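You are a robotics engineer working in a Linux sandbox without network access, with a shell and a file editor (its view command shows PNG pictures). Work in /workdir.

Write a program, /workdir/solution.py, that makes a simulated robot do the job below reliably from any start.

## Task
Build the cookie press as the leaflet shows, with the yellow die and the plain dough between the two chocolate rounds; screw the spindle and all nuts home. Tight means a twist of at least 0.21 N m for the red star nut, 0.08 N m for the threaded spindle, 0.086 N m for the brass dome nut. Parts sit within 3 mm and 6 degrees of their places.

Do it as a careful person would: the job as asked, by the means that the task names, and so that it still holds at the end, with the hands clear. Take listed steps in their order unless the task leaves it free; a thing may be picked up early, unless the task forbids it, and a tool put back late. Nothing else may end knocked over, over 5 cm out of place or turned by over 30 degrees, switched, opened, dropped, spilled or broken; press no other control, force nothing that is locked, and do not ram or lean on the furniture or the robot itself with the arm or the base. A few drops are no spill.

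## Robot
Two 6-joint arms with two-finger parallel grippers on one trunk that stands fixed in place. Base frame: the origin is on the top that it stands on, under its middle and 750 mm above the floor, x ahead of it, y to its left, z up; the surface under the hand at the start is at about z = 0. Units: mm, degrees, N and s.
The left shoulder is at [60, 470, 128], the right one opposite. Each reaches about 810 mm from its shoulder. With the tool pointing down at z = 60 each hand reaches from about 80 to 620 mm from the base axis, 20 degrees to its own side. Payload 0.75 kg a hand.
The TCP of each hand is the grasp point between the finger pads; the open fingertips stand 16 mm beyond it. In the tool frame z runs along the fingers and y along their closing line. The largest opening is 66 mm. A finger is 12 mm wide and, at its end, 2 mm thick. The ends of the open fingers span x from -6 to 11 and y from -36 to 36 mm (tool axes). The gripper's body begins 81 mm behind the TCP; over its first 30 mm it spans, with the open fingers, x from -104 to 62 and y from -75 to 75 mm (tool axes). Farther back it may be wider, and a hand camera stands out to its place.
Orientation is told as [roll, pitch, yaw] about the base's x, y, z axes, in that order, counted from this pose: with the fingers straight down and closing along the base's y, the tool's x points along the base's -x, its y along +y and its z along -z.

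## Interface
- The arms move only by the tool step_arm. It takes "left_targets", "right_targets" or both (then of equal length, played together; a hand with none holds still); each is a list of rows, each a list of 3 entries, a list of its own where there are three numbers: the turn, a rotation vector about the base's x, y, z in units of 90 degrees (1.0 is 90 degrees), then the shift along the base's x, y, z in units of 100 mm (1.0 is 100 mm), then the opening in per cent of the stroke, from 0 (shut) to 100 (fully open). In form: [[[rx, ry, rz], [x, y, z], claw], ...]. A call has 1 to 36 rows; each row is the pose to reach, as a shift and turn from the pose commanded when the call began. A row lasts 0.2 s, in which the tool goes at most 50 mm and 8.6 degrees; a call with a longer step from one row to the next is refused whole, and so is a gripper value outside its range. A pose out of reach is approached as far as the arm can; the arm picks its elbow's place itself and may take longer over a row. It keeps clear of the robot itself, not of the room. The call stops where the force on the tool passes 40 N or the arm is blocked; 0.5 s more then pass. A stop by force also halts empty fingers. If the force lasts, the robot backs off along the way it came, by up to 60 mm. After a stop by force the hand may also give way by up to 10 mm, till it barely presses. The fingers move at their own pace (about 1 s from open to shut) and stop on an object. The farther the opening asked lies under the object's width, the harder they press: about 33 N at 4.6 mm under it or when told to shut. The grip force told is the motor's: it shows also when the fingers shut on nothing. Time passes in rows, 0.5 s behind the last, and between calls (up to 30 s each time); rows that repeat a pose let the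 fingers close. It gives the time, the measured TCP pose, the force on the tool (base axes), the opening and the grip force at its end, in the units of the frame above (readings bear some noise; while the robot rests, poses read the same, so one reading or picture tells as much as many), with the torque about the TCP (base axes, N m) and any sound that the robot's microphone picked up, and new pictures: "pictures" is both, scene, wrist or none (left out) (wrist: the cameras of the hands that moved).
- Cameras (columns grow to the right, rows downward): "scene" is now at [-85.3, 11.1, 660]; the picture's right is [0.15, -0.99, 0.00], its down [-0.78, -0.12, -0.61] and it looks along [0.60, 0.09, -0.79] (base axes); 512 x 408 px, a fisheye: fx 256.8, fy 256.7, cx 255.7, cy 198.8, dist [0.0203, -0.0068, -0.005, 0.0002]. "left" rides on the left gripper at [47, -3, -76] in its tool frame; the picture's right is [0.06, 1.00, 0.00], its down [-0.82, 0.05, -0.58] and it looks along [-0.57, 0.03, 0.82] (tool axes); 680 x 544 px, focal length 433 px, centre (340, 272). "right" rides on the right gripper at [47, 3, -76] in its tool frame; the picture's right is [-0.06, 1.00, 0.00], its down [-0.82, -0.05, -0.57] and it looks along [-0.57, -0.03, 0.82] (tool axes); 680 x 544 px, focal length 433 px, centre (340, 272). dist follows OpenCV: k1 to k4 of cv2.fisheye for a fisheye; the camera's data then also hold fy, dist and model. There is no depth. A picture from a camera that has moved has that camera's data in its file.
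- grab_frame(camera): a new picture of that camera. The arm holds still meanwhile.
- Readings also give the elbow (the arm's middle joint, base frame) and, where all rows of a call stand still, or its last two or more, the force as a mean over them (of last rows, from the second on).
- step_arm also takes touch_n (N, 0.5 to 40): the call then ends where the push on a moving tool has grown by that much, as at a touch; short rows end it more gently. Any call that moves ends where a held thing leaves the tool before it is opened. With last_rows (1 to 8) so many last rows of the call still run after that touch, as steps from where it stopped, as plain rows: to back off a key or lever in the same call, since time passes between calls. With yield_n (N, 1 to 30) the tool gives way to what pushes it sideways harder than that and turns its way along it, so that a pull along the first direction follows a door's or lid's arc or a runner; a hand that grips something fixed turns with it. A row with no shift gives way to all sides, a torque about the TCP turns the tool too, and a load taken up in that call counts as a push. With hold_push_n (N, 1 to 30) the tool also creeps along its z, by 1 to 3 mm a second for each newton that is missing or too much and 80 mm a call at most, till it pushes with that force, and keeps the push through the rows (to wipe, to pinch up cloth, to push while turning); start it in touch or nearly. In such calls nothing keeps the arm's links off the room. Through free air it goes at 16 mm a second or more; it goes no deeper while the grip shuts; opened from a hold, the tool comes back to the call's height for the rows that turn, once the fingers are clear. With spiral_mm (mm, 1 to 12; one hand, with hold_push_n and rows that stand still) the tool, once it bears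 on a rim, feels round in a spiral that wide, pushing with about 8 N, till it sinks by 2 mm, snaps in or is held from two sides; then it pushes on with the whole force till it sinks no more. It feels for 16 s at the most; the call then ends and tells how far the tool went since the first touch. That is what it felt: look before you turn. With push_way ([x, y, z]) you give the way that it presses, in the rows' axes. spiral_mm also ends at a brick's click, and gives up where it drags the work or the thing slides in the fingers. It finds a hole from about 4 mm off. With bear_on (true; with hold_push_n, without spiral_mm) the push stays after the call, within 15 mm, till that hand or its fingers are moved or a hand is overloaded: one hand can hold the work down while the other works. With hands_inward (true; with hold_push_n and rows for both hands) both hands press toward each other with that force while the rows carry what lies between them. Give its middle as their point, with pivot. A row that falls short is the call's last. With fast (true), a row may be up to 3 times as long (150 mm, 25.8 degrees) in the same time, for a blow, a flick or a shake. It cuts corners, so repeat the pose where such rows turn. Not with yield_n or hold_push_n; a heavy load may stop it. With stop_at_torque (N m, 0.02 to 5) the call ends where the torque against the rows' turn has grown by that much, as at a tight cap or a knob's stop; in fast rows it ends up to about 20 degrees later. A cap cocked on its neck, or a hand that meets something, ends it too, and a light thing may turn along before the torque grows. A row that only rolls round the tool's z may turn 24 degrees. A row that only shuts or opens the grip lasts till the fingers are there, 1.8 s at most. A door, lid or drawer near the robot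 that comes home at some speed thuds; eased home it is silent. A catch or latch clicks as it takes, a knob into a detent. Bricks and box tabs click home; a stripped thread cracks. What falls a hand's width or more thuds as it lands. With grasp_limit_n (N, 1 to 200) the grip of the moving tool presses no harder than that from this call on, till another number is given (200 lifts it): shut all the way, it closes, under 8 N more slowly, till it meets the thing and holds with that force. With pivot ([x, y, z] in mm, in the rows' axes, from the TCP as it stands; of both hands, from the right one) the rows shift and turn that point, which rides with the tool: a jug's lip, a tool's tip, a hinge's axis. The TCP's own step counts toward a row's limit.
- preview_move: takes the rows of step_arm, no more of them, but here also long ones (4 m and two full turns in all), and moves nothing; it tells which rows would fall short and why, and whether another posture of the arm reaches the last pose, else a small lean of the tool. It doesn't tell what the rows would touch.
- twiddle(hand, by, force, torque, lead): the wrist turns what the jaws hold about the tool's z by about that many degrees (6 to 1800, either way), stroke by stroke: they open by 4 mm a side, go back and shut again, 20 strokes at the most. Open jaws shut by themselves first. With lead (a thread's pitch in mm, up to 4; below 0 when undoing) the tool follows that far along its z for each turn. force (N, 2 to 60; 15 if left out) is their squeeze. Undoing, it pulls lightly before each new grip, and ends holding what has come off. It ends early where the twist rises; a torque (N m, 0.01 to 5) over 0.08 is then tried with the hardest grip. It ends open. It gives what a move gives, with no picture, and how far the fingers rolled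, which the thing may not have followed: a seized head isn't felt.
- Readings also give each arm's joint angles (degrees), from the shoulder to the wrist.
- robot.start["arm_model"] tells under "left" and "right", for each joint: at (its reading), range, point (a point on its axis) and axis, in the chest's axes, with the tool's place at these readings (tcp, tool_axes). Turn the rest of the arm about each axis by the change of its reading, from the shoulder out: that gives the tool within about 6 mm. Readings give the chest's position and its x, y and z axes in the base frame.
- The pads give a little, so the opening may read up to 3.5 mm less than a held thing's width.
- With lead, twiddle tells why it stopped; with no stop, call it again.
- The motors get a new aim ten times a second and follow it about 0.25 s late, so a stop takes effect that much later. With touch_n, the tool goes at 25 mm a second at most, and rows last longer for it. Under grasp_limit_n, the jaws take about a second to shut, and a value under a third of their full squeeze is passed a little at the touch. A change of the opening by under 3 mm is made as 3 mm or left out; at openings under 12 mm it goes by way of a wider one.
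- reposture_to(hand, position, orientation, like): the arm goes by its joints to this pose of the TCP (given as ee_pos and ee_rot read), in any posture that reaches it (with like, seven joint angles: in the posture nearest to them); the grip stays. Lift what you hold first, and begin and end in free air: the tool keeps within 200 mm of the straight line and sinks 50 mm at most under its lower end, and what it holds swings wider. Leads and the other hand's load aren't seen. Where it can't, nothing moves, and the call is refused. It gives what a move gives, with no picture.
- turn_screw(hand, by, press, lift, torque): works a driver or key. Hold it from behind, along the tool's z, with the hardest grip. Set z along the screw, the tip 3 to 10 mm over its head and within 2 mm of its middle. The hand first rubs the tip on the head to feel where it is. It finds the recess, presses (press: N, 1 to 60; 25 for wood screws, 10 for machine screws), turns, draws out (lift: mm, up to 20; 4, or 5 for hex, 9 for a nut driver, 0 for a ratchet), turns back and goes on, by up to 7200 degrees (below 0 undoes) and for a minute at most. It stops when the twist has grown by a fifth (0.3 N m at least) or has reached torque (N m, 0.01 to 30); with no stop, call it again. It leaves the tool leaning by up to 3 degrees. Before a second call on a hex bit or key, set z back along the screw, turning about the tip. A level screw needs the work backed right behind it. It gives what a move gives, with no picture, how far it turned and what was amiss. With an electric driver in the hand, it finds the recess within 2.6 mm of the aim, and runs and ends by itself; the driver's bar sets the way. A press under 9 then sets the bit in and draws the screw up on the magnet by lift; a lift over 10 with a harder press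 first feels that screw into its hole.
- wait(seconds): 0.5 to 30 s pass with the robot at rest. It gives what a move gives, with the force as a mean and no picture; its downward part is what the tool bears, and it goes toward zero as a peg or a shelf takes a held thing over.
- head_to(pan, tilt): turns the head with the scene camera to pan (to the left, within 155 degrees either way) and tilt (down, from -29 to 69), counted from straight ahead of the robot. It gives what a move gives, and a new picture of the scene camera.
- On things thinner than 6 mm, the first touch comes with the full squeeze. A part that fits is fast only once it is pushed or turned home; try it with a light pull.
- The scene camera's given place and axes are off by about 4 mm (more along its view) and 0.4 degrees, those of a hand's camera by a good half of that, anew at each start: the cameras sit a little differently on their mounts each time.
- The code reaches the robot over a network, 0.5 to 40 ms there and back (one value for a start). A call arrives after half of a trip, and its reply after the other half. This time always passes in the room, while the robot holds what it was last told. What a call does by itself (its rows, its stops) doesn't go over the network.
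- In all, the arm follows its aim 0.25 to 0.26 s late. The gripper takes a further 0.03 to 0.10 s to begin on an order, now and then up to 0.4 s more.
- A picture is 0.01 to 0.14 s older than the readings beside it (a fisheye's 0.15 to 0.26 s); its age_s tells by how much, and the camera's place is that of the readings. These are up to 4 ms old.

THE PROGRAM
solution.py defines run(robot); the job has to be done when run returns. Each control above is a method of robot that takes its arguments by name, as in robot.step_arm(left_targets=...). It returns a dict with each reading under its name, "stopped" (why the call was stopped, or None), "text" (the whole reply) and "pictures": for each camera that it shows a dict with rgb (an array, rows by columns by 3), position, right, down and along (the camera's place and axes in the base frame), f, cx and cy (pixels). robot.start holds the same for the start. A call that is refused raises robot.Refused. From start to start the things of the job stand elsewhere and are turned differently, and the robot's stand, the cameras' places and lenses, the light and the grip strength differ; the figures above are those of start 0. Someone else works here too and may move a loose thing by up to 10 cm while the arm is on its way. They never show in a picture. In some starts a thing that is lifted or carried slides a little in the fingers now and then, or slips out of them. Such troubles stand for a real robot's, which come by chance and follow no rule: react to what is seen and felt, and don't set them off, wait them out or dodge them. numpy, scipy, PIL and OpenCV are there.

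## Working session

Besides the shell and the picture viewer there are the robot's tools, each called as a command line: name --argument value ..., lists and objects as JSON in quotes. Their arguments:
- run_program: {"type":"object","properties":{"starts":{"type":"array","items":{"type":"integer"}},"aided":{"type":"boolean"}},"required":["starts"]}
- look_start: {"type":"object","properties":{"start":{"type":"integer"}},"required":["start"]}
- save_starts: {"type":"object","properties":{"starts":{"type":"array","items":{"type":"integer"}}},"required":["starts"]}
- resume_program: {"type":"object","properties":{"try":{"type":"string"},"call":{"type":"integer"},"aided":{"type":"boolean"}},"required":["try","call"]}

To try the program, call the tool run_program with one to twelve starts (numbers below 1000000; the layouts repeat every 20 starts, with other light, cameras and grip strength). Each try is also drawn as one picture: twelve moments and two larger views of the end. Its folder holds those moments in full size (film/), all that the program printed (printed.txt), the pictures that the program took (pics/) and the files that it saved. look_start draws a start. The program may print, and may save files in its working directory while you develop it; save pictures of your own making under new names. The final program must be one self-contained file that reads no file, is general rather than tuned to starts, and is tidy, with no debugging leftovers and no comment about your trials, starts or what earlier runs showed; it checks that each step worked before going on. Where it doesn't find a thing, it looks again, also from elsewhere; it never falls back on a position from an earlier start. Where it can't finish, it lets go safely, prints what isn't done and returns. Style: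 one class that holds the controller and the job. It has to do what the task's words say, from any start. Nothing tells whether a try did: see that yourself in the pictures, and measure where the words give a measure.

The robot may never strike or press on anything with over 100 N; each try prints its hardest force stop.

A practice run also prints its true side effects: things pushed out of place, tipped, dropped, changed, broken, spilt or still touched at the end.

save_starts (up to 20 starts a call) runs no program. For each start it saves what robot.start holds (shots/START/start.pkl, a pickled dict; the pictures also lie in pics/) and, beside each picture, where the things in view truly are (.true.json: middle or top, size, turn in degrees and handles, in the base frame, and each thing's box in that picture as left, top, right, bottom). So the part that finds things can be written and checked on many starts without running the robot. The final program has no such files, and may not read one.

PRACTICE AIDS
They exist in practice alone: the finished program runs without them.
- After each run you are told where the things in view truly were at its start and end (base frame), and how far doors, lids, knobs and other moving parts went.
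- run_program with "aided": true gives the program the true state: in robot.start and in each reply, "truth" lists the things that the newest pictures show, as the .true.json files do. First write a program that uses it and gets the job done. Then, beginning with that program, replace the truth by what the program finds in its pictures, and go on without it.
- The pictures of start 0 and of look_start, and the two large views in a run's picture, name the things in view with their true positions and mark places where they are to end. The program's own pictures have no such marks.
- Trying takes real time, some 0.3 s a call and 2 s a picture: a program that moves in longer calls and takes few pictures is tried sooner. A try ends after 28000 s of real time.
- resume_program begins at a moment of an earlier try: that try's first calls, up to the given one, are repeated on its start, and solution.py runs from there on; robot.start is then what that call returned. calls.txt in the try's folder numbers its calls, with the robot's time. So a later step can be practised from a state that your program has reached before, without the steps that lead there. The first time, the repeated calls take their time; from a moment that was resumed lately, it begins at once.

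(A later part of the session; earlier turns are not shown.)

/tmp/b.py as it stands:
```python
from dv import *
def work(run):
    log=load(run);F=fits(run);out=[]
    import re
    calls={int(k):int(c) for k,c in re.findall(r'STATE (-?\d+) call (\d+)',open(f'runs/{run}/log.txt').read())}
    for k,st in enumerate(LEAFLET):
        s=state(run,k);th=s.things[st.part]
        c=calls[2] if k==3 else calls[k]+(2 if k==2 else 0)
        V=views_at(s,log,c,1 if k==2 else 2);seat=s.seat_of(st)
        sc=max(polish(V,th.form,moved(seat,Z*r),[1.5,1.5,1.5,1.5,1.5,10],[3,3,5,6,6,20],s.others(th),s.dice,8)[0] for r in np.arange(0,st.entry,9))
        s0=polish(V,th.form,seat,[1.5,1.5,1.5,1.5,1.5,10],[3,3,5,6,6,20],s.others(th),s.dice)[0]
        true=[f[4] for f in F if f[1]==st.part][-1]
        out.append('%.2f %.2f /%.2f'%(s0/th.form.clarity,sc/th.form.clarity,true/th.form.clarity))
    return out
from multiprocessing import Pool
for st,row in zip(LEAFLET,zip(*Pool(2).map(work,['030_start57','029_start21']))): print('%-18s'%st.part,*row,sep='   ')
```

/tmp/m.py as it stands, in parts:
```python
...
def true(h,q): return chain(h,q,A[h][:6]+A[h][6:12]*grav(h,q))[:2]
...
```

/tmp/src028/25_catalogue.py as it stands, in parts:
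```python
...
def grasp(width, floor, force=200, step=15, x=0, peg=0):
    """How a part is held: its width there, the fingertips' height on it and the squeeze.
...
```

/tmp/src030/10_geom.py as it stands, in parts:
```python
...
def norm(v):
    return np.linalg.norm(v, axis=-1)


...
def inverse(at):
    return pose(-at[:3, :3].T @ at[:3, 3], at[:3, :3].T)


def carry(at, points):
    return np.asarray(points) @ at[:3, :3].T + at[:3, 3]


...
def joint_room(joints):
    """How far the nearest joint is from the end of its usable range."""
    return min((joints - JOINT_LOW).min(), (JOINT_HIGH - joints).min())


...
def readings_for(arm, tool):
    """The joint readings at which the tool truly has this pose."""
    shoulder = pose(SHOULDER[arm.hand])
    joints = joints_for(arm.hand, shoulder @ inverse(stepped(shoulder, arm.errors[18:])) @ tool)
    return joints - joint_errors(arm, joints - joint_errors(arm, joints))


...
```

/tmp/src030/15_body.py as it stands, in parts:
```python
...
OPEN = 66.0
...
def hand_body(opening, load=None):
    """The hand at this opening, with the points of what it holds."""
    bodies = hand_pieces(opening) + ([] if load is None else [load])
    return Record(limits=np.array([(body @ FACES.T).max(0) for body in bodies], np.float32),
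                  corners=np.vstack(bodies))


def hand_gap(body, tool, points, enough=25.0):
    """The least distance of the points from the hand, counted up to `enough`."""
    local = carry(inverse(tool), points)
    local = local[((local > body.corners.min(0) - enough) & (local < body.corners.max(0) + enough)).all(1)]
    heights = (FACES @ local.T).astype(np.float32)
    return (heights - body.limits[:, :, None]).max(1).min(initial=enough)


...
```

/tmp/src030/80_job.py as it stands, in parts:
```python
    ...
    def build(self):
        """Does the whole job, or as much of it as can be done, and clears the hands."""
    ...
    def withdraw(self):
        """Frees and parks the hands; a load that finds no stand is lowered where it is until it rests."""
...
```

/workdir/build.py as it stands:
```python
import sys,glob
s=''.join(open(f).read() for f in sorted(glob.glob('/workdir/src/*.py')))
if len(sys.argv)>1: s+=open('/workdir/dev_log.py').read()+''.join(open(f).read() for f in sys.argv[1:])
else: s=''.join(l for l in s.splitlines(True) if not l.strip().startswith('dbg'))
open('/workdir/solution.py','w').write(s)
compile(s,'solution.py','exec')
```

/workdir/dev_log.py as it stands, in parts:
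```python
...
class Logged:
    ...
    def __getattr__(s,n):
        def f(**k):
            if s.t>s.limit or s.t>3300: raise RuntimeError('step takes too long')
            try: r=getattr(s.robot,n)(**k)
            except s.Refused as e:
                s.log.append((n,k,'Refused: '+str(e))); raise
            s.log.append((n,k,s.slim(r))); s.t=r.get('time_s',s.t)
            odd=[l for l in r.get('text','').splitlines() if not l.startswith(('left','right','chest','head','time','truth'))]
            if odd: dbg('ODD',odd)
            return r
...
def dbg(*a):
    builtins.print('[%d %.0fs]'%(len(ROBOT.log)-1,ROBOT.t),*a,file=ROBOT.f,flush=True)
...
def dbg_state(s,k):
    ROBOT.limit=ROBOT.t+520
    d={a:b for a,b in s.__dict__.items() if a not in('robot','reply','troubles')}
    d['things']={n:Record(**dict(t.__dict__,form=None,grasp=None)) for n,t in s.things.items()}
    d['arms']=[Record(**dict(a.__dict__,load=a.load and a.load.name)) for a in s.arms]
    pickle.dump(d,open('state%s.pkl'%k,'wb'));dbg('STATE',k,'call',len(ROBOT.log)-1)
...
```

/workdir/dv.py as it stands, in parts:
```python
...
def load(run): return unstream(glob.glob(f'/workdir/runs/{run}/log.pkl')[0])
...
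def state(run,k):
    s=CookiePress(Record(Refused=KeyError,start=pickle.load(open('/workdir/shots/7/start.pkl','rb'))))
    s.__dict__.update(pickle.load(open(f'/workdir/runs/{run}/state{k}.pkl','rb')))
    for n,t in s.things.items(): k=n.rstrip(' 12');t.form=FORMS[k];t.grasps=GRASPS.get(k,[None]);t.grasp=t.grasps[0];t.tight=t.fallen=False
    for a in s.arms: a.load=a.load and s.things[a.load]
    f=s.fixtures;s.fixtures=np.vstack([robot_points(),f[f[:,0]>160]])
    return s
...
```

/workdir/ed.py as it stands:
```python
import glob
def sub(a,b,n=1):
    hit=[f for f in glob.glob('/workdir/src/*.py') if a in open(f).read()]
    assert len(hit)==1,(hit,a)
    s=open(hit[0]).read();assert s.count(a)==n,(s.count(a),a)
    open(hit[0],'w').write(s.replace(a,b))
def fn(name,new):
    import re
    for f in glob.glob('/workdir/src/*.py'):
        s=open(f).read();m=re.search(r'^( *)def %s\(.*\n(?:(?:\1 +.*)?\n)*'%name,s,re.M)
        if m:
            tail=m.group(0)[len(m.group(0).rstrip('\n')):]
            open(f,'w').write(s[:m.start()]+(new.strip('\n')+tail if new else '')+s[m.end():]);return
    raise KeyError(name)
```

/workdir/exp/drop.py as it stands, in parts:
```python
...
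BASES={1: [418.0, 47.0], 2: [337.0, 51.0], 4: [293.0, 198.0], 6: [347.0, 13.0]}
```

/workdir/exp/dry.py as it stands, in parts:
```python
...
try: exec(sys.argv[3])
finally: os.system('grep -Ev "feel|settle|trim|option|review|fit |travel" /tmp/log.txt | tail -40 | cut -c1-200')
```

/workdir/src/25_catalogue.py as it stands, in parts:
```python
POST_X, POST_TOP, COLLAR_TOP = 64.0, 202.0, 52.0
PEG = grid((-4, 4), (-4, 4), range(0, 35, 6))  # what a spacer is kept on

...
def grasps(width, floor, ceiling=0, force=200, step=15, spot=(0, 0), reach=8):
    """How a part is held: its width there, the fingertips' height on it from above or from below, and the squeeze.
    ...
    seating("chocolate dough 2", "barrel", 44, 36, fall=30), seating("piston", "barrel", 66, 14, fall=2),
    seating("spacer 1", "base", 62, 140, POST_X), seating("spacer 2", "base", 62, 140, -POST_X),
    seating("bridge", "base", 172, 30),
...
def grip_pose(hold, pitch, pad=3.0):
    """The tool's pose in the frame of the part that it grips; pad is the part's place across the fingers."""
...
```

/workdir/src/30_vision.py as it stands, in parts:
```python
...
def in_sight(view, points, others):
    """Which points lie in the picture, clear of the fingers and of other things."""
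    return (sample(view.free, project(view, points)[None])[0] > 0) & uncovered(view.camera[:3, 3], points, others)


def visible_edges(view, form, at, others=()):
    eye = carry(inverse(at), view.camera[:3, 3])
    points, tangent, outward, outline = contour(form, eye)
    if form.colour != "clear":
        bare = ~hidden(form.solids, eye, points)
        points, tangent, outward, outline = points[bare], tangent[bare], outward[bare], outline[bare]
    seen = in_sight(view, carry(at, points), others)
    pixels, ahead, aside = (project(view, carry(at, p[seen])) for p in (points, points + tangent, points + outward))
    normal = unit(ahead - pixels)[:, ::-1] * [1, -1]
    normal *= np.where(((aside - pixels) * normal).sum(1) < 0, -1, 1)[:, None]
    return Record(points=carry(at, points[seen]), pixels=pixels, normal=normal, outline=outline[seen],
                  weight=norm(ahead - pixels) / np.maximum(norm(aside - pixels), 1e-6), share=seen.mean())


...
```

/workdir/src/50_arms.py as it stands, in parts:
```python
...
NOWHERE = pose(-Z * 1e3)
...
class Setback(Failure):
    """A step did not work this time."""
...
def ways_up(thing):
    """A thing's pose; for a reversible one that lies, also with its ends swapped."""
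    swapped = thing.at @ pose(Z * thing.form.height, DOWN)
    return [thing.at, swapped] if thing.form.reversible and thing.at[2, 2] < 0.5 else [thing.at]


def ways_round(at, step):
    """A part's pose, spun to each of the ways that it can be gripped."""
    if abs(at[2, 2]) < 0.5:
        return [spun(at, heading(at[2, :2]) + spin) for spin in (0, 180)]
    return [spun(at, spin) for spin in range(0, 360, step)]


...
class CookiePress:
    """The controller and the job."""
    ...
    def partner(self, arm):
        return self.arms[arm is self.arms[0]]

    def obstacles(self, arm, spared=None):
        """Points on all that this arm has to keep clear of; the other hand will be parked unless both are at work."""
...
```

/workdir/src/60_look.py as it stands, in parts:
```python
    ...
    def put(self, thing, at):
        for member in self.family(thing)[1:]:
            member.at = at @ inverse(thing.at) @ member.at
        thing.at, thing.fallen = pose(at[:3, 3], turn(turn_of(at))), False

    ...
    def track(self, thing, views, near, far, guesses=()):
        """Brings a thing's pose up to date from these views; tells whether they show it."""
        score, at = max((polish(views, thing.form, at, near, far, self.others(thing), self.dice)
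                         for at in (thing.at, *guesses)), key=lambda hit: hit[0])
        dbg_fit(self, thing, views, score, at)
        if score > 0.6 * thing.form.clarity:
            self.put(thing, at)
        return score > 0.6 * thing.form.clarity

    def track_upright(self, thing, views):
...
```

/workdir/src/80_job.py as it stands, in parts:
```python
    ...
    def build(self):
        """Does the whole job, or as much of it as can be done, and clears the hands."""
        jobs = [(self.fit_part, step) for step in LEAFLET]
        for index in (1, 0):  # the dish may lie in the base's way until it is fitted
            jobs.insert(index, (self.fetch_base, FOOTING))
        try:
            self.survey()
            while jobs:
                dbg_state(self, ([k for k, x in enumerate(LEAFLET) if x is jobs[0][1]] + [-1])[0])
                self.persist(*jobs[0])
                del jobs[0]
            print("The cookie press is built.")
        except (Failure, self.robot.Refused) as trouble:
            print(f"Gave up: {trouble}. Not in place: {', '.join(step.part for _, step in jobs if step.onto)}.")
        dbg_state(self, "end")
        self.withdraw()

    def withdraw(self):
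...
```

```bash
cd /workdir && cat > /tmp/e.py <<'E'
from ed import *
sub('''    """Which points lie in the picture, clear of the fingers and of other things."""
''','''    """Which points lie in the picture, clear of the fingers and of other things."""
    if not len(points):
        return np.zeros(0, bool)
''')
sub('''np.maximum(norm(aside - pixels), 1e-6), share=seen.mean())''','''np.maximum(norm(aside - pixels), 1e-6),
                  share=seen.sum() / max(len(seen), 1))''')
E
./py /tmp/e.py; cat > /tmp/a.py <<'E'
from exp.chain import *
s=state('030_start41',106);th=s.things['spacer 1'];s.put(s.things['spacer 2'],NOWHERE)
for a in s.arms:a.parked=True
arm=s.arms[0];P=s.obstacles(arm,th)
for at in ways_up(th):
  for hold in th.grasps[1::2]:
    for pitch in (-90,-80,-70,70,80,90):
        g=grip_pose(hold,pitch)
        for w in ways_round(at,15):
            t=w@g
            if t[2,2]>0 or joint_room(readings_for(arm,t))<0: continue
            q=readings_for(arm,t);b=hand_body(hold.opening)
            gaps=[hand_gap(b,t,p[None]) for p in P[norm(P-t[:3,3])<250]];p=P[norm(P-t[:3,3])<250][np.argmin(gaps)]
            print(hold.floor,pitch,t[:3,3].round(),round(joint_room(q)),round(min(gaps),1),p.round(),carry(inverse(t),p).round())
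E
./py /tmp/a.py; time ./py /tmp/b.py
```

```text
88 -70 [424. 350.  27.] 2 -4.1 [407. 337.  30.] [-8. 19. -6.]
88 70 [429. 348.  29.] 15 -4.0 [430. 366.  27.] [ 7. 17. -0.]
88 80 [431. 347.  29.] 29 -3.7 [430. 366.  27.] [10. 17.  0.]
88 90 [434. 346.  29.] 42 -3.4 [441. 361.  27.] [-0. 16.  2.]
68 -70 [442. 342.  27.] 1 -3.9 [445. 360.  27.] [ -5. -17.  -1.]
68 70 [447. 340.  29.] 16 -3.4 [445. 360.  27.] [11. 17. -1.]
68 80 [449. 339.  29.] 30 -3.0 [455. 355.  27.] [ 2. 17.  2.]
68 90 [452. 338.  29.] 44 -3.1 [455. 355.  27.] [ 4. 17.  2.]
49 -70 [459. 334.  27.] 1 -2.0 [478. 348.  40.] [ 15. -20.  -8.]
49 70 [464. 332.  29.] 17 -3.5 [478. 348.  40.] [-9. 20. -8.]
49 80 [467. 331.  29.] 32 -4.3 [478. 348.  40.] [ -5.  20. -10.]
49 90 [469. 330.  29.] 43 -4.7 [478. 348.  40.] [  0.  20. -11.]
88 -90 [505. 313.  29.] 36 -5.4 [597. 264. 132.] [-104.   -6. -103.]
88 -80 [507. 312.  28.] 29 -17.4 [597. 276. 132.] [ -77.    5. -119.]
88 -70 [509. 311.  27.] 21 -13.2 [590. 276. 120.] [ -51.    2. -117.]
68 -90 [486. 322.  29.] 40 -3.8 [486. 340.  28.] [ 8. 16.  1.]
68 -80 [489. 321.  28.] 33 -13.0 [597. 276. 132.] [ -97.    5. -123.]
68 -70 [491. 320.  27.] 25 -12.8 [590. 276. 120.] [ -70.    2. -124.]
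49 -90 [469. 330.  29.] 43 -4.7 [478. 348.  40.] [  0.  20. -11.]
49 -80 [472. 328.  28.] 36 -4.7 [478. 348.  40.] [  5.  20. -11.]
49 -70 [474. 327.  27.] 29 -19.2 [583. 276. 108.] [ -86.   -1. -117.]
dish                 0.86 0.91 /0.90   0.50 0.43 /0.98
cradle               0.41 0.37 /0.90   0.42 0.39 /0.85
yellow die           0.61 0.38 /0.95   0.25 0.38 /0.95
cup                  0.01 0.01 /0.81   0.01 0.01 /0.58
barrel               0.63 0.52 /1.13   0.48 0.59 /1.04
chocolate dough 1    0.59 0.60 /0.70   0.50 0.60 /0.72
plain dough          0.30 0.40 /0.84   0.21 0.23 /0.83
chocolate dough 2    0.08 0.18 /0.83   0.14 0.05 /0.87
piston               0.43 0.41 /0.96   0.38 0.47 /0.95
spacer 1             0.45 0.39 /0.82   0.45 0.42 /0.80
spacer 2             0.53 0.54 /0.92   0.36 0.65 /0.82
bridge               0.02 0.02 /1.04   0.02 0.02 /1.03
star nut 1           0.01 0.01 /0.99   0.00 0.01 /0.99
star nut 2           0.00 0.00 /1.00   0.00 0.00 /1.01
spindle              0.24 0.36 /0.83   0.81 0.79 /0.94
hand grip            0.10 0.10 /0.80   0.06 0.06 /0.85
dome nut             0.01 0.01 /0.89   0.01 0.01 /0.90
real	0m38.650s
user	1m15.762s
sys	0m0.428s
```

```bash
cd /workdir && cat > /tmp/e.py <<'E'
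from ed import *
sub('range(0, 35, 6))','range(0, 25, 6))')
sub('''        if score > 0.6 * thing.form.clarity:
            self.put(thing, at)
        return score > 0.6 * thing.form.clarity
''','''        shown = score > (0.68 if thing.fallen else 0.6) * thing.form.clarity
        if shown:
            self.put(thing, at)
        return shown
''')
sub('''        dbg_state(self, "end")
        self.withdraw()
''','''        finally:
            dbg_state(self, "end")
            self.withdraw()
''')
E
./py /tmp/e.py; cat > exp/slip.py <<'E'
SLIPS={3:'cup,cup,cup,spacer 1,dome nut',8:'yellow die,cup,cup,barrel,spindle',12:'dish,cup,piston,spacer 2,star nut 1',16:'cradle,cup,plain dough,bridge,hand grip'}
def main(robot):
    s=CookiePress(robot)
    c=[t['centre'][:2] for t in robot.start['truth'] if 'base' in t['name']][0]
    todo=[n for k,v in BASES.items() if norm(np.subtract(v,c))<3 for n in SLIPS[k].split(',')]
    play=s.play;r=np.random.default_rng(int(c[0]))
    def slipping(*moves,**k):
        arm,rows=moves[0]
        if arm.load and arm.load.name in todo and len(rows)>7 and not s.partner(arm).load:
            th=arm.load;todo.remove(th.name);n=r.integers(2,7);dbg('FORCED',th.name);robot.limit+=200
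            play((arm,rows[:n]));th.fallen=True;arm.load=None;arm.opening=min(OPEN,th.grasp.width+8)
            play((arm,rows[n:n+3]))
            raise Setback('forced slip')
        play(*moves,**k)
    s.play=slipping
    s.build()
E
./py - <<'E'
import json
B={}
for n in (3,8,12,16):
    j=json.load(open(f'/workdir/shots/{n}/pics/000_scene.true.json'))
    j=j if isinstance(j,list) else j.get('things') or list(j.values())[0]
    B[n]=[t['centre'][:2] for t in j if 'base' in t['name']][0]
print(B);open('/workdir/exp/slip.py','a').write(f'BASES={B}\n')
E
sed -i 's/s.t>3300/s.t>3600/' dev_log.py; python build.py exp/slip.py
./py exp/dry.py 030_start57 3 '
for a in s.arms:a.parked=True
T["cup"].fallen=True
s.persist(s.fit_part,LEAFLET[3],True);s.persist(s.fit_part,LEAFLET[4]);s.withdraw()' 2>&1 | tail -20; python lint.py
```

```text
{3: [395.0, 88.0], 8: [357.0, -47.0], 12: [373.0, 103.0], 16: [347.0, 104.0]}
[5 13s] locate base 1.0
[5 13s] locate cup 0
[14 30s] locate cup 0
[26 52s] within yellow die [3.07 0.59 0.88] 4.0
[26 52s] within cup [-281.76   57.41  -41.5 ] 0.4
[28 54s] within cup [-281.76   57.41  -41.5 ] 0.4
[36 66s] gripped cup 56 0.0
[50 89s] entered cup 5.6 [ 0.06  0.23  4.37 -0.55  0.13  0.04]
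[52 91s] lowered cup [ 0.35 -0.34  0.27 -0.67  0.05  0.  ]
[57 101s] within cup [0. 0. 0.] 0.0
[59 104s] within barrel [-209.94 -284.57  -62.06] 0.4
[66 113s] gripped barrel 45 0.0
[81 131s] entered barrel 5.7 [ 0.04  0.29  2.26 -0.72  0.13 -0.03]
[83 133s] lowered barrel [ 0.24 -0.3  -0.07 -0.76  0.07  0.01]
[88 139s] within barrel [0. 0. 0.] 0.0
never used restore
never used dbg_more
never used os
```

```bash
cd /workdir && rm -rf /tmp/src031 && cp -r src /tmp/src031 && python build.py exp/slip.py
```

```text
(no output)
```

run_program --starts '[63,68,72,76,94,60]' --aided true

```text
start 63: the program ran to its end; ended at 74 s after 38 calls; force stops 0; side effects: none; picture: runs/031_start63/film.png
truly, at the start (base frame, mm): cookie press base middle [395.0, 88.0, 101.0], turned 94.0 degrees; drip dish middle [267.0, -67.0, 18.0], turned -90.0 degrees; cradle plate middle [245.0, 389.0, 15.0], turned -85.0 degrees; brass die cup middle [345.0, -67.0, 25.0], turned -90.0 degrees; yellow flower die middle [267.0, -211.0, 15.0], turned -90.0 degrees; clear press barrel middle [421.0, -119.0, 50.0], turned 112.0 degrees; chocolate dough round middle [345.0, -139.0, 21.0], turned -90.0 degrees; plain dough round middle [362.0, -226.0, 21.0], turned 25.0 degrees; chocolate dough round middle [345.0, -283.0, 21.0], turned -90.0 degrees; white piston middle [454.0, -207.0, 23.0], turned -69.0 degrees; spacer tube middle [405.0, 460.0, 65.0], turned -85.0 degrees; spacer tube middle [409.0, 405.0, 65.0], turned -85.0 degrees; press bridge middle [323.0, 395.0, 20.0], turned -85.0 degrees; black hand grip middle [410.0, 277.0, 16.0], turned -85.0 degrees; red star nut middle [250.0, 260.0, 19.0], turned -85.0 degrees; red star nut middle [312.0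, 265.0, 19.0], turned -85.0 degrees
truly, at the end (base frame, mm): cookie press base middle [395.0, 88.0, 101.0], turned 94.0 degrees; drip dish middle [267.0, -67.0, 18.0], turned -90.0 degrees; cradle plate middle [245.0, 389.0, 15.0], turned -85.0 degrees; brass die cup middle [345.0, -67.0, 25.0], turned -90.0 degrees; yellow flower die middle [267.0, -211.0, 15.0], turned -90.0 degrees; clear press barrel middle [421.0, -119.0, 50.0], turned 112.0 degrees; chocolate dough round middle [345.0, -139.0, 21.0], turned -90.0 degrees; plain dough round middle [362.0, -226.0, 21.0], turned 25.0 degrees; chocolate dough round middle [345.0, -283.0, 21.0], turned -90.0 degrees; white piston middle [454.0, -207.0, 23.0], turned -69.0 degrees; spacer tube middle [405.0, 460.0, 65.0], turned -85.0 degrees; spacer tube middle [409.0, 405.0, 65.0], turned -85.0 degrees; press bridge middle [323.0, 395.0, 20.0], turned -85.0 degrees; black hand grip middle [410.0, 277.0, 16.0], turned -85.0 degrees; red star nut middle [250.0, 260.0, 19.0], turned -85.0 degrees; red star nut middle [312.0, 265.0, 19.0], turned -85.0 degrees
^^^^^^^^^^^^^^^
AttributeError: Can't get local object 'main.<locals>.slipping'

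start 68: the program ran to its end; ended at 71 s after 38 calls; force stops 0; side effects: none; picture: runs/031_start68/film.png
truly, at the start (base frame, mm): cookie press base middle [357.0, -47.0, 101.0], turned -179.0 degrees; drip dish middle [304.0, -215.0, 18.0], turned -88.0 degrees; cradle plate middle [315.0, 242.0, 15.0], turned -90.0 degrees; brass die cup middle [382.0, -212.0, 25.0], turned -88.0 degrees; yellow flower die middle [309.0, -359.0, 15.0], turned -88.0 degrees; clear press barrel middle [460.0, -209.0, 50.0], turned -88.0 degrees; chocolate dough round middle [385.0, -284.0, 21.0], turned -88.0 degrees; plain dough round middle [387.0, -356.0, 21.0], turned -88.0 degrees; chocolate dough round middle [390.0, -428.0, 21.0], turned -88.0 degrees; white piston middle [446.0, -283.0, 23.0], turned 31.0 degrees; spacer tube middle [480.0, 300.0, 65.0], turned -90.0 degrees; spacer tube middle [480.0, 245.0, 65.0], turned -90.0 degrees; press bridge middle [393.0, 242.0, 20.0], turned -90.0 degrees; black hand grip middle [452.0, 111.0, 16.0], turned -11.0 degrees; red star nut middle [310.0, 113.0, 19.0], turned -90.0 degrees; red star nut middle [375.0, 96.0, 19.0], turned -22.0 degrees
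truly, at the end (base frame, mm): cookie press base middle [357.0, -47.0, 101.0], turned -179.0 degrees; drip dish middle [304.0, -215.0, 18.0], turned -88.0 degrees; cradle plate middle [315.0, 242.0, 15.0], turned -90.0 degrees; brass die cup middle [382.0, -212.0, 25.0], turned -88.0 degrees; yellow flower die middle [309.0, -359.0, 15.0], turned -88.0 degrees; clear press barrel middle [460.0, -209.0, 50.0], turned -88.0 degrees; chocolate dough round middle [385.0, -284.0, 21.0], turned -88.0 degrees; plain dough round middle [387.0, -356.0, 21.0], turned -88.0 degrees; chocolate dough round middle [390.0, -428.0, 21.0], turned -88.0 degrees; white piston middle [446.0, -283.0, 23.0], turned 31.0 degrees; spacer tube middle [480.0, 300.0, 65.0], turned -90.0 degrees; spacer tube middle [480.0, 245.0, 65.0], turned -90.0 degrees; press bridge middle [393.0, 242.0, 20.0], turned -90.0 degrees; black hand grip middle [452.0, 111.0, 16.0], turned -11.0 degrees; red star nut middle [310.0, 113.0, 19.0], turned -90.0 degrees; red star nut middle [375.0, 96.0, 19.0], turned -22.0 degrees
^^^^^^^^^^^^^^^
AttributeError: Can't get local object 'main.<locals>.slipping'

start 72: the program ran to its end; ended at 72 s after 38 calls; force stops 0; side effects: none; picture: runs/031_start72/film.png
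truly, at the start (base frame, mm): cookie press base middle [373.0, 103.0, 101.0], turned 26.0 degrees; drip dish middle [317.0, -67.0, 18.0], turned -90.0 degrees; cradle plate middle [315.0, 392.0, 15.0], turned -90.0 degrees; brass die cup middle [395.0, -67.0, 25.0], turned -90.0 degrees; yellow flower die middle [317.0, -211.0, 15.0], turned -90.0 degrees; clear press barrel middle [468.0, -112.0, 50.0], turned -7.0 degrees; chocolate dough round middle [395.0, -139.0, 21.0], turned -90.0 degrees; plain dough round middle [395.0, -211.0, 21.0], turned -90.0 degrees; chocolate dough round middle [395.0, -283.0, 21.0], turned -90.0 degrees; white piston middle [503.0, -174.0, 23.0], turned -171.0 degrees; spacer tube middle [480.0, 450.0, 65.0], turned -90.0 degrees; spacer tube middle [480.0, 395.0, 65.0], turned -90.0 degrees; press bridge middle [393.0, 392.0, 20.0], turned -90.0 degrees; black hand grip middle [470.0, 267.0, 16.0], turned -90.0 degrees; red star nut middle [414.0, 517.0, 9.0], turned 146.0 degrees; red star nut middle [391.0, 241.0, 19.0], turned -169.0 degrees
truly, at the end (base frame, mm): cookie press base middle [373.0, 103.0, 101.0], turned 26.0 degrees; drip dish middle [317.0, -67.0, 18.0], turned -90.0 degrees; cradle plate middle [315.0, 392.0, 15.0], turned -90.0 degrees; brass die cup middle [395.0, -67.0, 25.0], turned -90.0 degrees; yellow flower die middle [317.0, -211.0, 15.0], turned -90.0 degrees; clear press barrel middle [468.0, -112.0, 50.0], turned -7.0 degrees; chocolate dough round middle [395.0, -139.0, 21.0], turned -90.0 degrees; plain dough round middle [395.0, -211.0, 21.0], turned -90.0 degrees; chocolate dough round middle [395.0, -283.0, 21.0], turned -90.0 degrees; white piston middle [503.0, -174.0, 23.0],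 turned -171.0 degrees; spacer tube middle [480.0, 450.0, 65.0], turned -90.0 degrees; spacer tube middle [480.0, 395.0, 65.0], turned -90.0 degrees; press bridge middle [393.0, 392.0, 20.0], turned -90.0 degrees; black hand grip middle [470.0, 267.0, 16.0], turned -90.0 degrees; red star nut middle [414.0, 517.0, 9.0], turned 146.0 degrees; red star nut middle [391.0, 241.0, 19.0], turned -169.0 degrees
^^^^^^^^^^^^^^^
AttributeError: Can't get local object 'main.<locals>.slipping'

start 76: the program ran to its end; ended at 72 s after 38 calls; force stops 0; side effects: none; picture: runs/031_start76/film.png
truly, at the start (base frame, mm): cookie press base middle [347.0, 104.0, 101.0], turned 177.0 degrees; drip dish middle [317.0, -67.0, 18.0], turned -90.0 degrees; cradle plate middle [305.0, 392.0, 15.0], turned -93.0 degrees; brass die cup middle [395.0, -67.0, 25.0], turned -90.0 degrees; yellow flower die middle [317.0, -211.0, 15.0], turned -90.0 degrees; clear press barrel middle [473.0, -67.0, 50.0], turned -90.0 degrees; chocolate dough round middle [395.0, -139.0, 21.0], turned -90.0 degrees; plain dough round middle [395.0, -211.0, 21.0], turned -90.0 degrees; chocolate dough round middle [395.0, -283.0, 21.0], turned -90.0 degrees; white piston middle [491.0, -178.0, 23.0], turned 34.0 degrees; spacer tube middle [473.0, 441.0, 65.0], turned -93.0 degrees; spacer tube middle [470.0, 386.0, 65.0], turned -93.0 degrees; press bridge middle [383.0, 388.0, 20.0], turned -93.0 degrees; black hand grip middle [454.0, 259.0, 16.0], turned -93.0 degrees; red star nut middle [296.0, 241.0, 19.0], turned -31.0 degrees; red star nut middle [356.0, 260.0, 19.0], turned -93.0 degrees
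truly, at the end (base frame, mm): cookie press base middle [347.0, 104.0, 101.0], turned 177.0 degrees; drip dish middle [317.0, -67.0, 18.0], turned -90.0 degrees; cradle plate middle [305.0, 392.0, 15.0], turned -93.0 degrees; brass die cup middle [395.0, -67.0, 25.0], turned -90.0 degrees; yellow flower die middle [317.0, -211.0, 15.0], turned -90.0 degrees; clear press barrel middle [473.0, -67.0, 50.0], turned -90.0 degrees; chocolate dough round middle [395.0, -139.0, 21.0], turned -90.0 degrees; plain dough round middle [395.0, -211.0, 21.0], turned -90.0 degrees; chocolate dough round middle [395.0, -283.0, 21.0], turned -90.0 degrees; white piston middle [491.0, -178.0, 23.0], turned 34.0 degrees; spacer tube middle [473.0, 441.0, 65.0], turned -93.0 degrees; spacer tube middle [470.0, 386.0, 65.0], turned -93.0 degrees; press bridge middle [383.0, 388.0, 20.0], turned -93.0 degrees; black hand grip middle [454.0, 259.0, 16.0], turned -93.0 degrees; red star nut middle [296.0, 241.0, 19.0], turned -31.0 degrees; red star nut middle [356.0, 260.0, 19.0], turned -93.0 degrees
^^^^^^^^^^^^^^^
AttributeError: Can't get local object 'main.<locals>.slipping'

start 94: the program ran to its end; ended at 71 s after 38 calls; force stops 0; side effects: none; picture: runs/031_start94/film.png
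truly, at the start (base frame, mm): cookie press base middle [263.0, -20.0, 101.0], turned -169.0 degrees; drip dish middle [261.0, -168.0, 18.0], turned -90.0 degrees; cradle plate middle [249.0, 306.0, 15.0], turned 104.0 degrees; brass die cup middle [339.0, -168.0, 25.0], turned -90.0 degrees; yellow flower die middle [260.0, -312.0, 15.0], turned -90.0 degrees; clear press barrel middle [414.0, -215.0, 50.0], turned 41.0 degrees; chocolate dough round middle [328.0, -238.0, 21.0], turned -53.0 degrees; plain dough round middle [338.0, -312.0, 21.0], turned -90.0 degrees; chocolate dough round middle [322.0, -378.0, 21.0], turned -154.0 degrees; white piston middle [460.0, -374.0, 20.0], turned 48.0 degrees; spacer tube middle [430.0, 350.0, 65.0], turned -90.0 degrees; spacer tube middle [430.0, 295.0, 65.0], turned -90.0 degrees; press bridge middle [343.0, 292.0, 20.0], turned -90.0 degrees; black hand grip middle [396.0, 155.0, 16.0], turned 32.0 degrees; red star nut middle [260.0, 163.0, 19.0], turned -90.0 degrees; red star nut middle [311.0, 157.0, 19.0], turned -86.0 degrees
truly, at the end (base frame, mm): cookie press base middle [263.0, -20.0, 101.0], turned -169.0 degrees; drip dish middle [261.0, -168.0, 18.0], turned -90.0 degrees; cradle plate middle [249.0, 306.0, 15.0], turned 104.0 degrees; brass die cup middle [339.0, -168.0, 25.0], turned -90.0 degrees; yellow flower die middle [260.0, -312.0, 15.0], turned -90.0 degrees; clear press barrel middle [414.0, -215.0, 50.0], turned 41.0 degrees; chocolate dough round middle [328.0, -238.0, 21.0], turned -53.0 degrees; plain dough round middle [338.0, -312.0, 21.0], turned -90.0 degrees; chocolate dough round middle [322.0, -378.0, 21.0], turned -154.0 degrees; white piston middle [460.0, -374.0,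 20.0], turned 48.0 degrees; spacer tube middle [430.0, 350.0, 65.0], turned -90.0 degrees; spacer tube middle [430.0, 295.0, 65.0], turned -90.0 degrees; press bridge middle [343.0, 292.0, 20.0], turned -90.0 degrees; black hand grip middle [396.0, 155.0, 16.0], turned 32.0 degrees; red star nut middle [260.0, 163.0, 19.0], turned -90.0 degrees; red star nut middle [311.0, 157.0, 19.0], turned -86.0 degrees
^^^^^^^^^^^^^^^
AttributeError: Can't get local object 'main.<locals>.slipping'

start 60: the program ran to its end; ended at 73 s after 38 calls; force stops 0; side effects: none; picture: runs/031_start60/film.png
truly, at the start (base frame, mm): cookie press base middle [382.0, 96.0, 101.0], turned -152.0 degrees; drip dish middle [311.0, -70.0, 18.0], turned -90.0 degrees; cradle plate middle [307.0, 380.0, 15.0], turned 87.0 degrees; brass die cup middle [389.0, -71.0, 25.0], turned -90.0 degrees; yellow flower die middle [310.0, -214.0, 15.0], turned -90.0 degrees; clear press barrel middle [466.0, -147.0, 50.0], turned -128.0 degrees; chocolate dough round middle [376.0, -156.0, 21.0], turned -68.0 degrees; plain dough round middle [388.0, -215.0, 21.0], turned -90.0 degrees; chocolate dough round middle [387.0, -287.0, 21.0], turned -90.0 degrees; white piston middle [441.0, -218.0, 23.0], turned 93.0 degrees; spacer tube middle [480.0, 450.0, 65.0], turned -90.0 degrees; spacer tube middle [480.0, 395.0, 65.0], turned -90.0 degrees; press bridge middle [393.0, 392.0, 20.0], turned -90.0 degrees; black hand grip middle [470.0, 267.0, 16.0], turned -90.0 degrees; red star nut middle [310.0, 263.0, 19.0], turned -90.0 degrees; red star nut middle [404.0, 257.0, 19.0], turned -146.0 degrees
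truly, at the end (base frame, mm): cookie press base middle [382.0, 96.0, 101.0], turned -152.0 degrees; drip dish middle [311.0, -70.0, 18.0], turned -90.0 degrees; cradle plate middle [307.0, 380.0, 15.0], turned 87.0 degrees; brass die cup middle [389.0, -71.0, 25.0], turned -90.0 degrees; yellow flower die middle [310.0, -214.0, 15.0], turned -90.0 degrees; clear press barrel middle [466.0, -147.0, 50.0], turned -128.0 degrees; chocolate dough round middle [376.0, -156.0, 21.0], turned -68.0 degrees; plain dough round middle [388.0, -215.0, 21.0], turned -90.0 degrees; chocolate dough round middle [387.0, -287.0, 21.0], turned -90.0 degrees; white piston middle [441.0, -218.0, 23.0], turned 93.0 degrees; spacer tube middle [480.0, 450.0, 65.0], turned -90.0 degrees; spacer tube middle [480.0, 395.0, 65.0], turned -90.0 degrees; press bridge middle [393.0, 392.0, 20.0], turned -90.0 degrees; black hand grip middle [470.0, 267.0, 16.0], turned -90.0 degrees; red star nut middle [310.0, 263.0, 19.0], turned -90.0 degrees; red star nut middle [404.0, 257.0, 19.0], turned -146.0 degrees
^^^^^^^^^^^^^^^
AttributeError: Can't get local object 'main.<locals>.slipping'
```

```bash
cd /workdir && sed -i "s/not in('robot','reply','troubles')}/not in('robot','reply','troubles') and not callable(b)}/" dev_log.py && python build.py exp/slip.py && ./py exp/dry.py 030_start57 0 '
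for a in s.arms:a.parked=True
S.CookiePress=lambda r:s;s.survey=lambda:0;S.LEAFLET=LEAFLET[:1];R.start=dict(truth=[dict(name="base",centre=[373,103,0])])
def srch(th,*a,**k): s.put(th,moved(th.at,-Z*lowest(th.form,th.at)+Z*10));return True
s.search=srch
main(R)' 2>&1 | tail -12
```

```text
[18 23s] locate base 1.0
[18 23s] locate dish 0
[26 31s] within dish [-140.95   67.47   -3.93] 0.1
[28 32s] within dish [-140.95   67.47   -3.93] 0.1
[36 42s] gripped dish 58 0.0
[50 65s] entered dish 2.4 [ 0.07  0.35  0.06 -0.81  0.16 -0.01]
[50 65s] lowered dish [ 0.07  0.35  0.06 -0.81  0.16  0.  ]
[56 81s] within dish [0. 0. 0.] 0.0
[56 81s] STATE -1 call 56
[56 81s] base [168.96  54.47   0.  ] 153.41727363157818 2.499486561130893
[56 81s] STATE end call 56
The cookie press is built.
```

run_program --starts '[63,68,72,76,94,60]' --aided true

```text
start 63: the program ran to its end; ended at 1512 s after 804 calls; force stops 0; side effects: none; picture: runs/032_start63/film.png
truly, at the start (base frame, mm): cookie press base middle [395.0, 88.0, 101.0], turned 94.0 degrees; drip dish middle [267.0, -67.0, 18.0], turned -90.0 degrees; cradle plate middle [245.0, 389.0, 15.0], turned -85.0 degrees; brass die cup middle [345.0, -67.0, 25.0], turned -90.0 degrees; yellow flower die middle [267.0, -211.0, 15.0], turned -90.0 degrees; clear press barrel middle [421.0, -119.0, 50.0], turned 112.0 degrees; chocolate dough round middle [345.0, -139.0, 21.0], turned -90.0 degrees; plain dough round middle [362.0, -226.0, 21.0], turned 25.0 degrees; chocolate dough round middle [345.0, -283.0, 21.0], turned -90.0 degrees; white piston middle [454.0, -207.0, 23.0], turned -69.0 degrees; spacer tube middle [405.0, 460.0, 65.0], turned -85.0 degrees; spacer tube middle [409.0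, 405.0, 65.0], turned -85.0 degrees; press bridge middle [323.0, 395.0, 20.0], turned -85.0 degrees; black hand grip middle [410.0, 277.0, 16.0], turned -85.0 degrees; red star nut middle [250.0, 260.0, 19.0], turned -85.0 degrees; red star nut middle [312.0, 265.0, 19.0], turned -85.0 degrees
truly, at the end (base frame, mm): cookie press base middle [142.0, 57.0, 101.0], turned 127.0 degrees; drip dish middle [142.0, 56.0, 22.0], turned -48.0 degrees; cradle plate middle [142.0, 57.0, 57.0], turned -53.0 degrees; brass die cup middle [142.0, 57.0, 67.0], turned -106.0 degrees; clear press barrel middle [142.0, 57.0, 114.0], turned 164.0 degrees; chocolate dough round middle [143.0, 58.0, 85.0], turned -37.0 degrees; plain dough round middle [140.0, 58.0, 107.0], turned 73.0 degrees; chocolate dough round middle [142.0, 57.0, 129.0], turned -33.0 degrees; white piston middle [142.0, 56.0, 153.0], turned -27.0 degrees; spacer tube middle [405.0, 460.0, 65.0], turned -85.0 degrees; spacer tube middle [83.0, 19.0, 8.0], turned 40.0 degrees; press bridge middle [323.0, 395.0, 20.0], turned -85.0 degrees; black hand grip middle [410.0, 277.0, 16.0], turned -85.0 degrees; red star nut middle [250.0, 260.0, 19.0], turned -85.0 degrees; red star nut middle [312.0, 265.0, 19.0], turned -85.0 degrees; threaded spindle middle [375.0, 356.0, 22.0], turned 4.0 degrees
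Gave up: the spacer 1 cannot be gripped. Not in place: spacer 1, spacer 2, bridge, star nut 1, star nut 2, spindle, hand grip, dome nut.

start 68: the program ran to its end; ended at 2511 s after 1449 calls; force stops 0; side effects: none; picture: runs/032_start68/film.png
truly, at the start (base frame, mm): cookie press base middle [357.0, -47.0, 101.0], turned -179.0 degrees; drip dish middle [304.0, -215.0, 18.0], turned -88.0 degrees; cradle plate middle [315.0, 242.0, 15.0], turned -90.0 degrees; brass die cup middle [382.0, -212.0, 25.0], turned -88.0 degrees; yellow flower die middle [309.0, -359.0, 15.0], turned -88.0 degrees; clear press barrel middle [460.0, -209.0, 50.0], turned -88.0 degrees; chocolate dough round middle [385.0, -284.0, 21.0], turned -88.0 degrees; plain dough round middle [387.0, -356.0, 21.0], turned -88.0 degrees; chocolate dough round middle [390.0, -428.0, 21.0], turned -88.0 degrees; white piston middle [446.0, -283.0, 23.0], turned 31.0 degrees; spacer tube middle [480.0, 300.0, 65.0], turned -90.0 degrees; spacer tube middle [480.0, 245.0, 65.0], turned -90.0 degrees; press bridge middle [393.0, 242.0, 20.0], turned -90.0 degrees; black hand grip middle [452.0, 111.0, 16.0], turned -11.0 degrees; red star nut middle [310.0, 113.0, 19.0], turned -90.0 degrees; red star nut middle [375.0, 96.0, 19.0], turned -22.0 degrees
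truly, at the end (base frame, mm): cookie press base middle [171.0, 68.0, 101.0], turned 151.0 degrees; drip dish middle [171.0, 66.0, 22.0], turned -21.0 degrees; cradle plate middle [172.0, 67.0, 57.0], turned -29.0 degrees; brass die cup middle [172.0, 66.0, 67.0], turned -23.0 degrees; clear press barrel middle [172.0, 66.0, 114.0], turned 66.0 degrees; chocolate dough round middle [171.0, 67.0, 85.0], turned -46.0 degrees; white piston middle [171.0, 66.0, 153.0], turned 74.0 degrees; spacer tube middle [228.0, 36.0, 117.0], turned -134.0 degrees; spacer tube middle [115.0, 98.0, 117.0], turned -155.0 degrees; press bridge middle [171.0, 67.0, 182.0], turned -29.0 degrees; black hand grip middle [455.0, 110.0, 16.0], turned -12.0 degrees; red star nut middle [115.0, 98.0, 194.0], turned 160.0 degrees; red star nut middle [227.0, 37.0, 194.0], turned -86.0 degrees; threaded spindle middle [483.0, 180.0, 53.0], turned -78.0 degrees; brass dome nut middle [501.0, -401.0, 21.0], turned 5.0 degrees; blue bar die middle [312.0, -432.0, 15.0], turned -88.0 degrees
    ^^^^^^^^^^^^^^^^^^^^^^^^^^^^^^^^^^^^^^^^^
RuntimeError: step takes too long

start 72: the program ran to its end; ended at 2474 s after 1854 calls; force stops 0; side effects: none; picture: runs/032_start72/film.png
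truly, at the start (base frame, mm): cookie press base middle [373.0, 103.0, 101.0], turned 26.0 degrees; drip dish middle [317.0, -67.0, 18.0], turned -90.0 degrees; cradle plate middle [315.0, 392.0, 15.0], turned -90.0 degrees; brass die cup middle [395.0, -67.0, 25.0], turned -90.0 degrees; yellow flower die middle [317.0, -211.0, 15.0], turned -90.0 degrees; clear press barrel middle [468.0, -112.0, 50.0], turned -7.0 degrees; chocolate dough round middle [395.0, -139.0, 21.0], turned -90.0 degrees; plain dough round middle [395.0, -211.0, 21.0], turned -90.0 degrees; chocolate dough round middle [395.0, -283.0, 21.0], turned -90.0 degrees; white piston middle [503.0, -174.0, 23.0], turned -171.0 degrees; spacer tube middle [480.0, 450.0, 65.0], turned -90.0 degrees; spacer tube middle [480.0, 395.0, 65.0], turned -90.0 degrees; press bridge middle [393.0, 392.0, 20.0], turned -90.0 degrees; black hand grip middle [470.0, 267.0, 16.0], turned -90.0 degrees; red star nut middle [414.0, 517.0, 9.0], turned 146.0 degrees; red star nut middle [391.0, 241.0, 19.0], turned -169.0 degrees
truly, at the end (base frame, mm): cookie press base middle [163.0, 47.0, 101.0], turned 20.0 degrees; cradle plate middle [162.0, 46.0, 57.0], turned -160.0 degrees; brass die cup middle [162.0, 47.0, 67.0], turned -155.0 degrees; yellow flower die middle [162.0, 47.0, 69.0], turned -154.0 degrees; clear press barrel middle [162.0, 46.0, 114.0], turned -3.0 degrees; chocolate dough round middle [161.0, 47.0, 129.0], turned -50.0 degrees; plain dough round middle [162.0, 44.0, 107.0], turned -42.0 degrees; chocolate dough round middle [162.0, 47.0, 85.0], turned -41.0 degrees; white piston middle [162.0, 46.0, 153.0], turned -122.0 degrees; spacer tube middle [102.0, 24.0, 117.0], turned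 -157.0 degrees; press bridge middle [162.0, 47.0, 182.0], turned -160.0 degrees; black hand grip middle [162.0, 46.0, 238.0], turned -125.0 degrees; red star nut middle [223.0, 69.0, 194.0], turned 155.0 degrees; red star nut middle [103.0, 25.0, 194.0], turned 153.0 degrees; threaded spindle middle [162.0, 47.0, 211.0], turned 132.0 degrees; brass dome nut middle [162.0, 47.0, 255.0], turned 1.0 degrees
The cookie press is built.

start 76: the program ran to its end; ended at 448 s after 233 calls; force stops 0; side effects: none; picture: runs/032_start76/film.png
truly, at the start (base frame, mm): cookie press base middle [347.0, 104.0, 101.0], turned 177.0 degrees; drip dish middle [317.0, -67.0, 18.0], turned -90.0 degrees; cradle plate middle [305.0, 392.0, 15.0], turned -93.0 degrees; brass die cup middle [395.0, -67.0, 25.0], turned -90.0 degrees; yellow flower die middle [317.0, -211.0, 15.0], turned -90.0 degrees; clear press barrel middle [473.0, -67.0, 50.0], turned -90.0 degrees; chocolate dough round middle [395.0, -139.0, 21.0], turned -90.0 degrees; plain dough round middle [395.0, -211.0, 21.0], turned -90.0 degrees; chocolate dough round middle [395.0, -283.0, 21.0], turned -90.0 degrees; white piston middle [491.0, -178.0, 23.0], turned 34.0 degrees; spacer tube middle [473.0, 441.0, 65.0], turned -93.0 degrees; spacer tube middle [470.0, 386.0, 65.0], turned -93.0 degrees; press bridge middle [383.0, 388.0, 20.0], turned -93.0 degrees; black hand grip middle [454.0, 259.0, 16.0], turned -93.0 degrees; red star nut middle [296.0, 241.0, 19.0], turned -31.0 degrees; red star nut middle [356.0, 260.0, 19.0], turned -93.0 degrees
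truly, at the end (base frame, mm): cookie press base middle [156.0, 55.0, 101.0], turned -139.0 degrees; drip dish middle [156.0, 54.0, 22.0], turned -58.0 degrees; cradle plate middle [125.0, 155.0, 5.0], turned 33.0 degrees; brass die cup middle [395.0, -67.0, 25.0], turned -90.0 degrees; yellow flower die middle [317.0, -211.0, 15.0], turned -90.0 degrees; clear press barrel middle [473.0, -67.0, 50.0], turned -90.0 degrees; chocolate dough round middle [395.0, -139.0, 21.0], turned -90.0 degrees; plain dough round middle [395.0, -211.0, 21.0], turned -90.0 degrees; chocolate dough round middle [395.0, -283.0, 21.0], turned -90.0 degrees; white piston middle [491.0, -178.0, 23.0], turned 34.0 degrees; spacer tube middle [473.0, 441.0, 65.0], turned -93.0 degrees; spacer tube middle [470.0, 386.0, 65.0], turned -93.0 degrees; press bridge middle [383.0, 388.0, 20.0], turned -93.0 degrees; black hand grip middle [454.0, 259.0, 16.0], turned -93.0 degrees; red star nut middle [296.0, 241.0, 19.0], turned -31.0 degrees; red star nut middle [356.0, 260.0, 19.0], turned -93.0 degrees
Gave up: there is no place to put the cradle down. Not in place: cradle, yellow die, cup, barrel, chocolate dough 1, plain dough, chocolate dough 2, piston, spacer 1, spacer 2, bridge, star nut 1, star nut 2, spindle, hand grip, dome nut.
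The hands are not yet clear: there is no place to put the cradle down.
The hands are not yet clear: there is no place to put the cradle down.

start 94: the program ran to its end; ended at 2201 s after 1717 calls; force stops 0; side effects: none; picture: runs/032_start94/film.png
truly, at the start (base frame, mm): cookie press base middle [263.0, -20.0, 101.0], turned -169.0 degrees; drip dish middle [261.0, -168.0, 18.0], turned -90.0 degrees; cradle plate middle [249.0, 306.0, 15.0], turned 104.0 degrees; brass die cup middle [339.0, -168.0, 25.0], turned -90.0 degrees; yellow flower die middle [260.0, -312.0, 15.0], turned -90.0 degrees; clear press barrel middle [414.0, -215.0, 50.0], turned 41.0 degrees; chocolate dough round middle [328.0, -238.0, 21.0], turned -53.0 degrees; plain dough round middle [338.0, -312.0, 21.0], turned -90.0 degrees; chocolate dough round middle [322.0, -378.0, 21.0], turned -154.0 degrees; white piston middle [460.0, -374.0, 20.0], turned 48.0 degrees; spacer tube middle [430.0, 350.0, 65.0], turned -90.0 degrees; spacer tube middle [430.0, 295.0, 65.0], turned -90.0 degrees; press bridge middle [343.0, 292.0, 20.0], turned -90.0 degrees; black hand grip middle [396.0, 155.0, 16.0], turned 32.0 degrees; red star nut middle [260.0, 163.0, 19.0], turned -90.0 degrees; red star nut middle [311.0, 157.0, 19.0], turned -86.0 degrees
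truly, at the end (base frame, mm): cookie press base middle [162.0, 50.0, 101.0], turned 155.0 degrees; cradle plate middle [163.0, 49.0, 57.0], turned 154.0 degrees; brass die cup middle [163.0, 48.0, 67.0], turned -23.0 degrees; clear press barrel middle [163.0, 49.0, 114.0], turned 134.0 degrees; white piston middle [163.0, 49.0, 153.0], turned 106.0 degrees; spacer tube middle [220.0, 22.0, 117.0], turned -142.0 degrees; spacer tube middle [105.0, 77.0, 117.0], turned -154.0 degrees; press bridge middle [162.0, 49.0, 182.0], turned -25.0 degrees; black hand grip middle [163.0, 50.0, 238.0], turned 2.0 degrees; red star nut middle [220.0, 22.0, 194.0], turned -153.0 degrees; red star nut middle [104.0, 77.0, 194.0], turned -162.0 degrees; threaded spindle middle [162.0, 49.0, 211.0], turned -8.0 degrees; brass dome nut middle [162.0, 49.0, 255.0], turned 123.0 degrees; blue bar die middle [259.0, -384.0, 15.0], turned -90.0 degrees; green tea towel middle [288.0, -559.0, 21.0], its own corners [[374.0, -662.0, 7.0], [255.0, -577.0, 1.0], [186.0, -476.0, 35.0], [401.0, -597.0, 18.0]], 19% lying open; red star die middle [260.0, -240.0, 15.0], turned -90.0 degrees
The cookie press is built.

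start 60: the program ran to its end; ended at 2122 s after 1684 calls; force stops 0; side effects: none; picture: runs/032_start60/film.png
truly, at the start (base frame, mm): cookie press base middle [382.0, 96.0, 101.0], turned -152.0 degrees; drip dish middle [311.0, -70.0, 18.0], turned -90.0 degrees; cradle plate middle [307.0, 380.0, 15.0], turned 87.0 degrees; brass die cup middle [389.0, -71.0, 25.0], turned -90.0 degrees; yellow flower die middle [310.0, -214.0, 15.0], turned -90.0 degrees; clear press barrel middle [466.0, -147.0, 50.0], turned -128.0 degrees; chocolate dough round middle [376.0, -156.0, 21.0], turned -68.0 degrees; plain dough round middle [388.0, -215.0, 21.0], turned -90.0 degrees; chocolate dough round middle [387.0, -287.0, 21.0], turned -90.0 degrees; white piston middle [441.0, -218.0, 23.0], turned 93.0 degrees; spacer tube middle [480.0, 450.0, 65.0], turned -90.0 degrees; spacer tube middle [480.0, 395.0, 65.0], turned -90.0 degrees; press bridge middle [393.0, 392.0, 20.0], turned -90.0 degrees; black hand grip middle [470.0, 267.0, 16.0], turned -90.0 degrees; red star nut middle [310.0, 263.0, 19.0], turned -90.0 degrees; red star nut middle [404.0, 257.0, 19.0], turned -146.0 degrees
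truly, at the end (base frame, mm): cookie press base middle [173.0, 62.0, 101.0], turned 172.0 degrees; cradle plate middle [173.0, 62.0, 57.0], turned 171.0 degrees; brass die cup middle [173.0, 63.0, 67.0], turned -112.0 degrees; clear press barrel middle [173.0, 62.0, 114.0], turned -87.0 degrees; white piston middle [173.0, 62.0, 153.0], turned 143.0 degrees; spacer tube middle [110.0, 71.0, 117.0], turned -168.0 degrees; spacer tube middle [236.0, 52.0, 117.0], turned -139.0 degrees; press bridge middle [173.0, 62.0, 182.0], turned -8.0 degrees; black hand grip middle [173.0, 62.0, 238.0], turned -139.0 degrees; red star nut middle [110.0, 71.0, 194.0], turned -162.0 degrees; red star nut middle [236.0, 52.0, 194.0], turned 154.0 degrees; threaded spindle middle [173.0, 62.0, 211.0], turned -10.0 degrees; brass dome nut middle [173.0, 62.0, 255.0], turned -116.0 degrees; green tea towel middle [339.0, -459.0, 21.0], its own corners [[424.0, -562.0, 7.0], [305.0, -477.0, 1.0], [237.0, -376.0, 35.0], [451.0, -497.0, 18.0]], 19% lying open; blue bar die middle [309.0, -286.0, 15.0], turned -90.0 degrees; press parts board middle [397.0, 355.0, 17.0], turned -90.0 degrees
The cookie press is built.
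```

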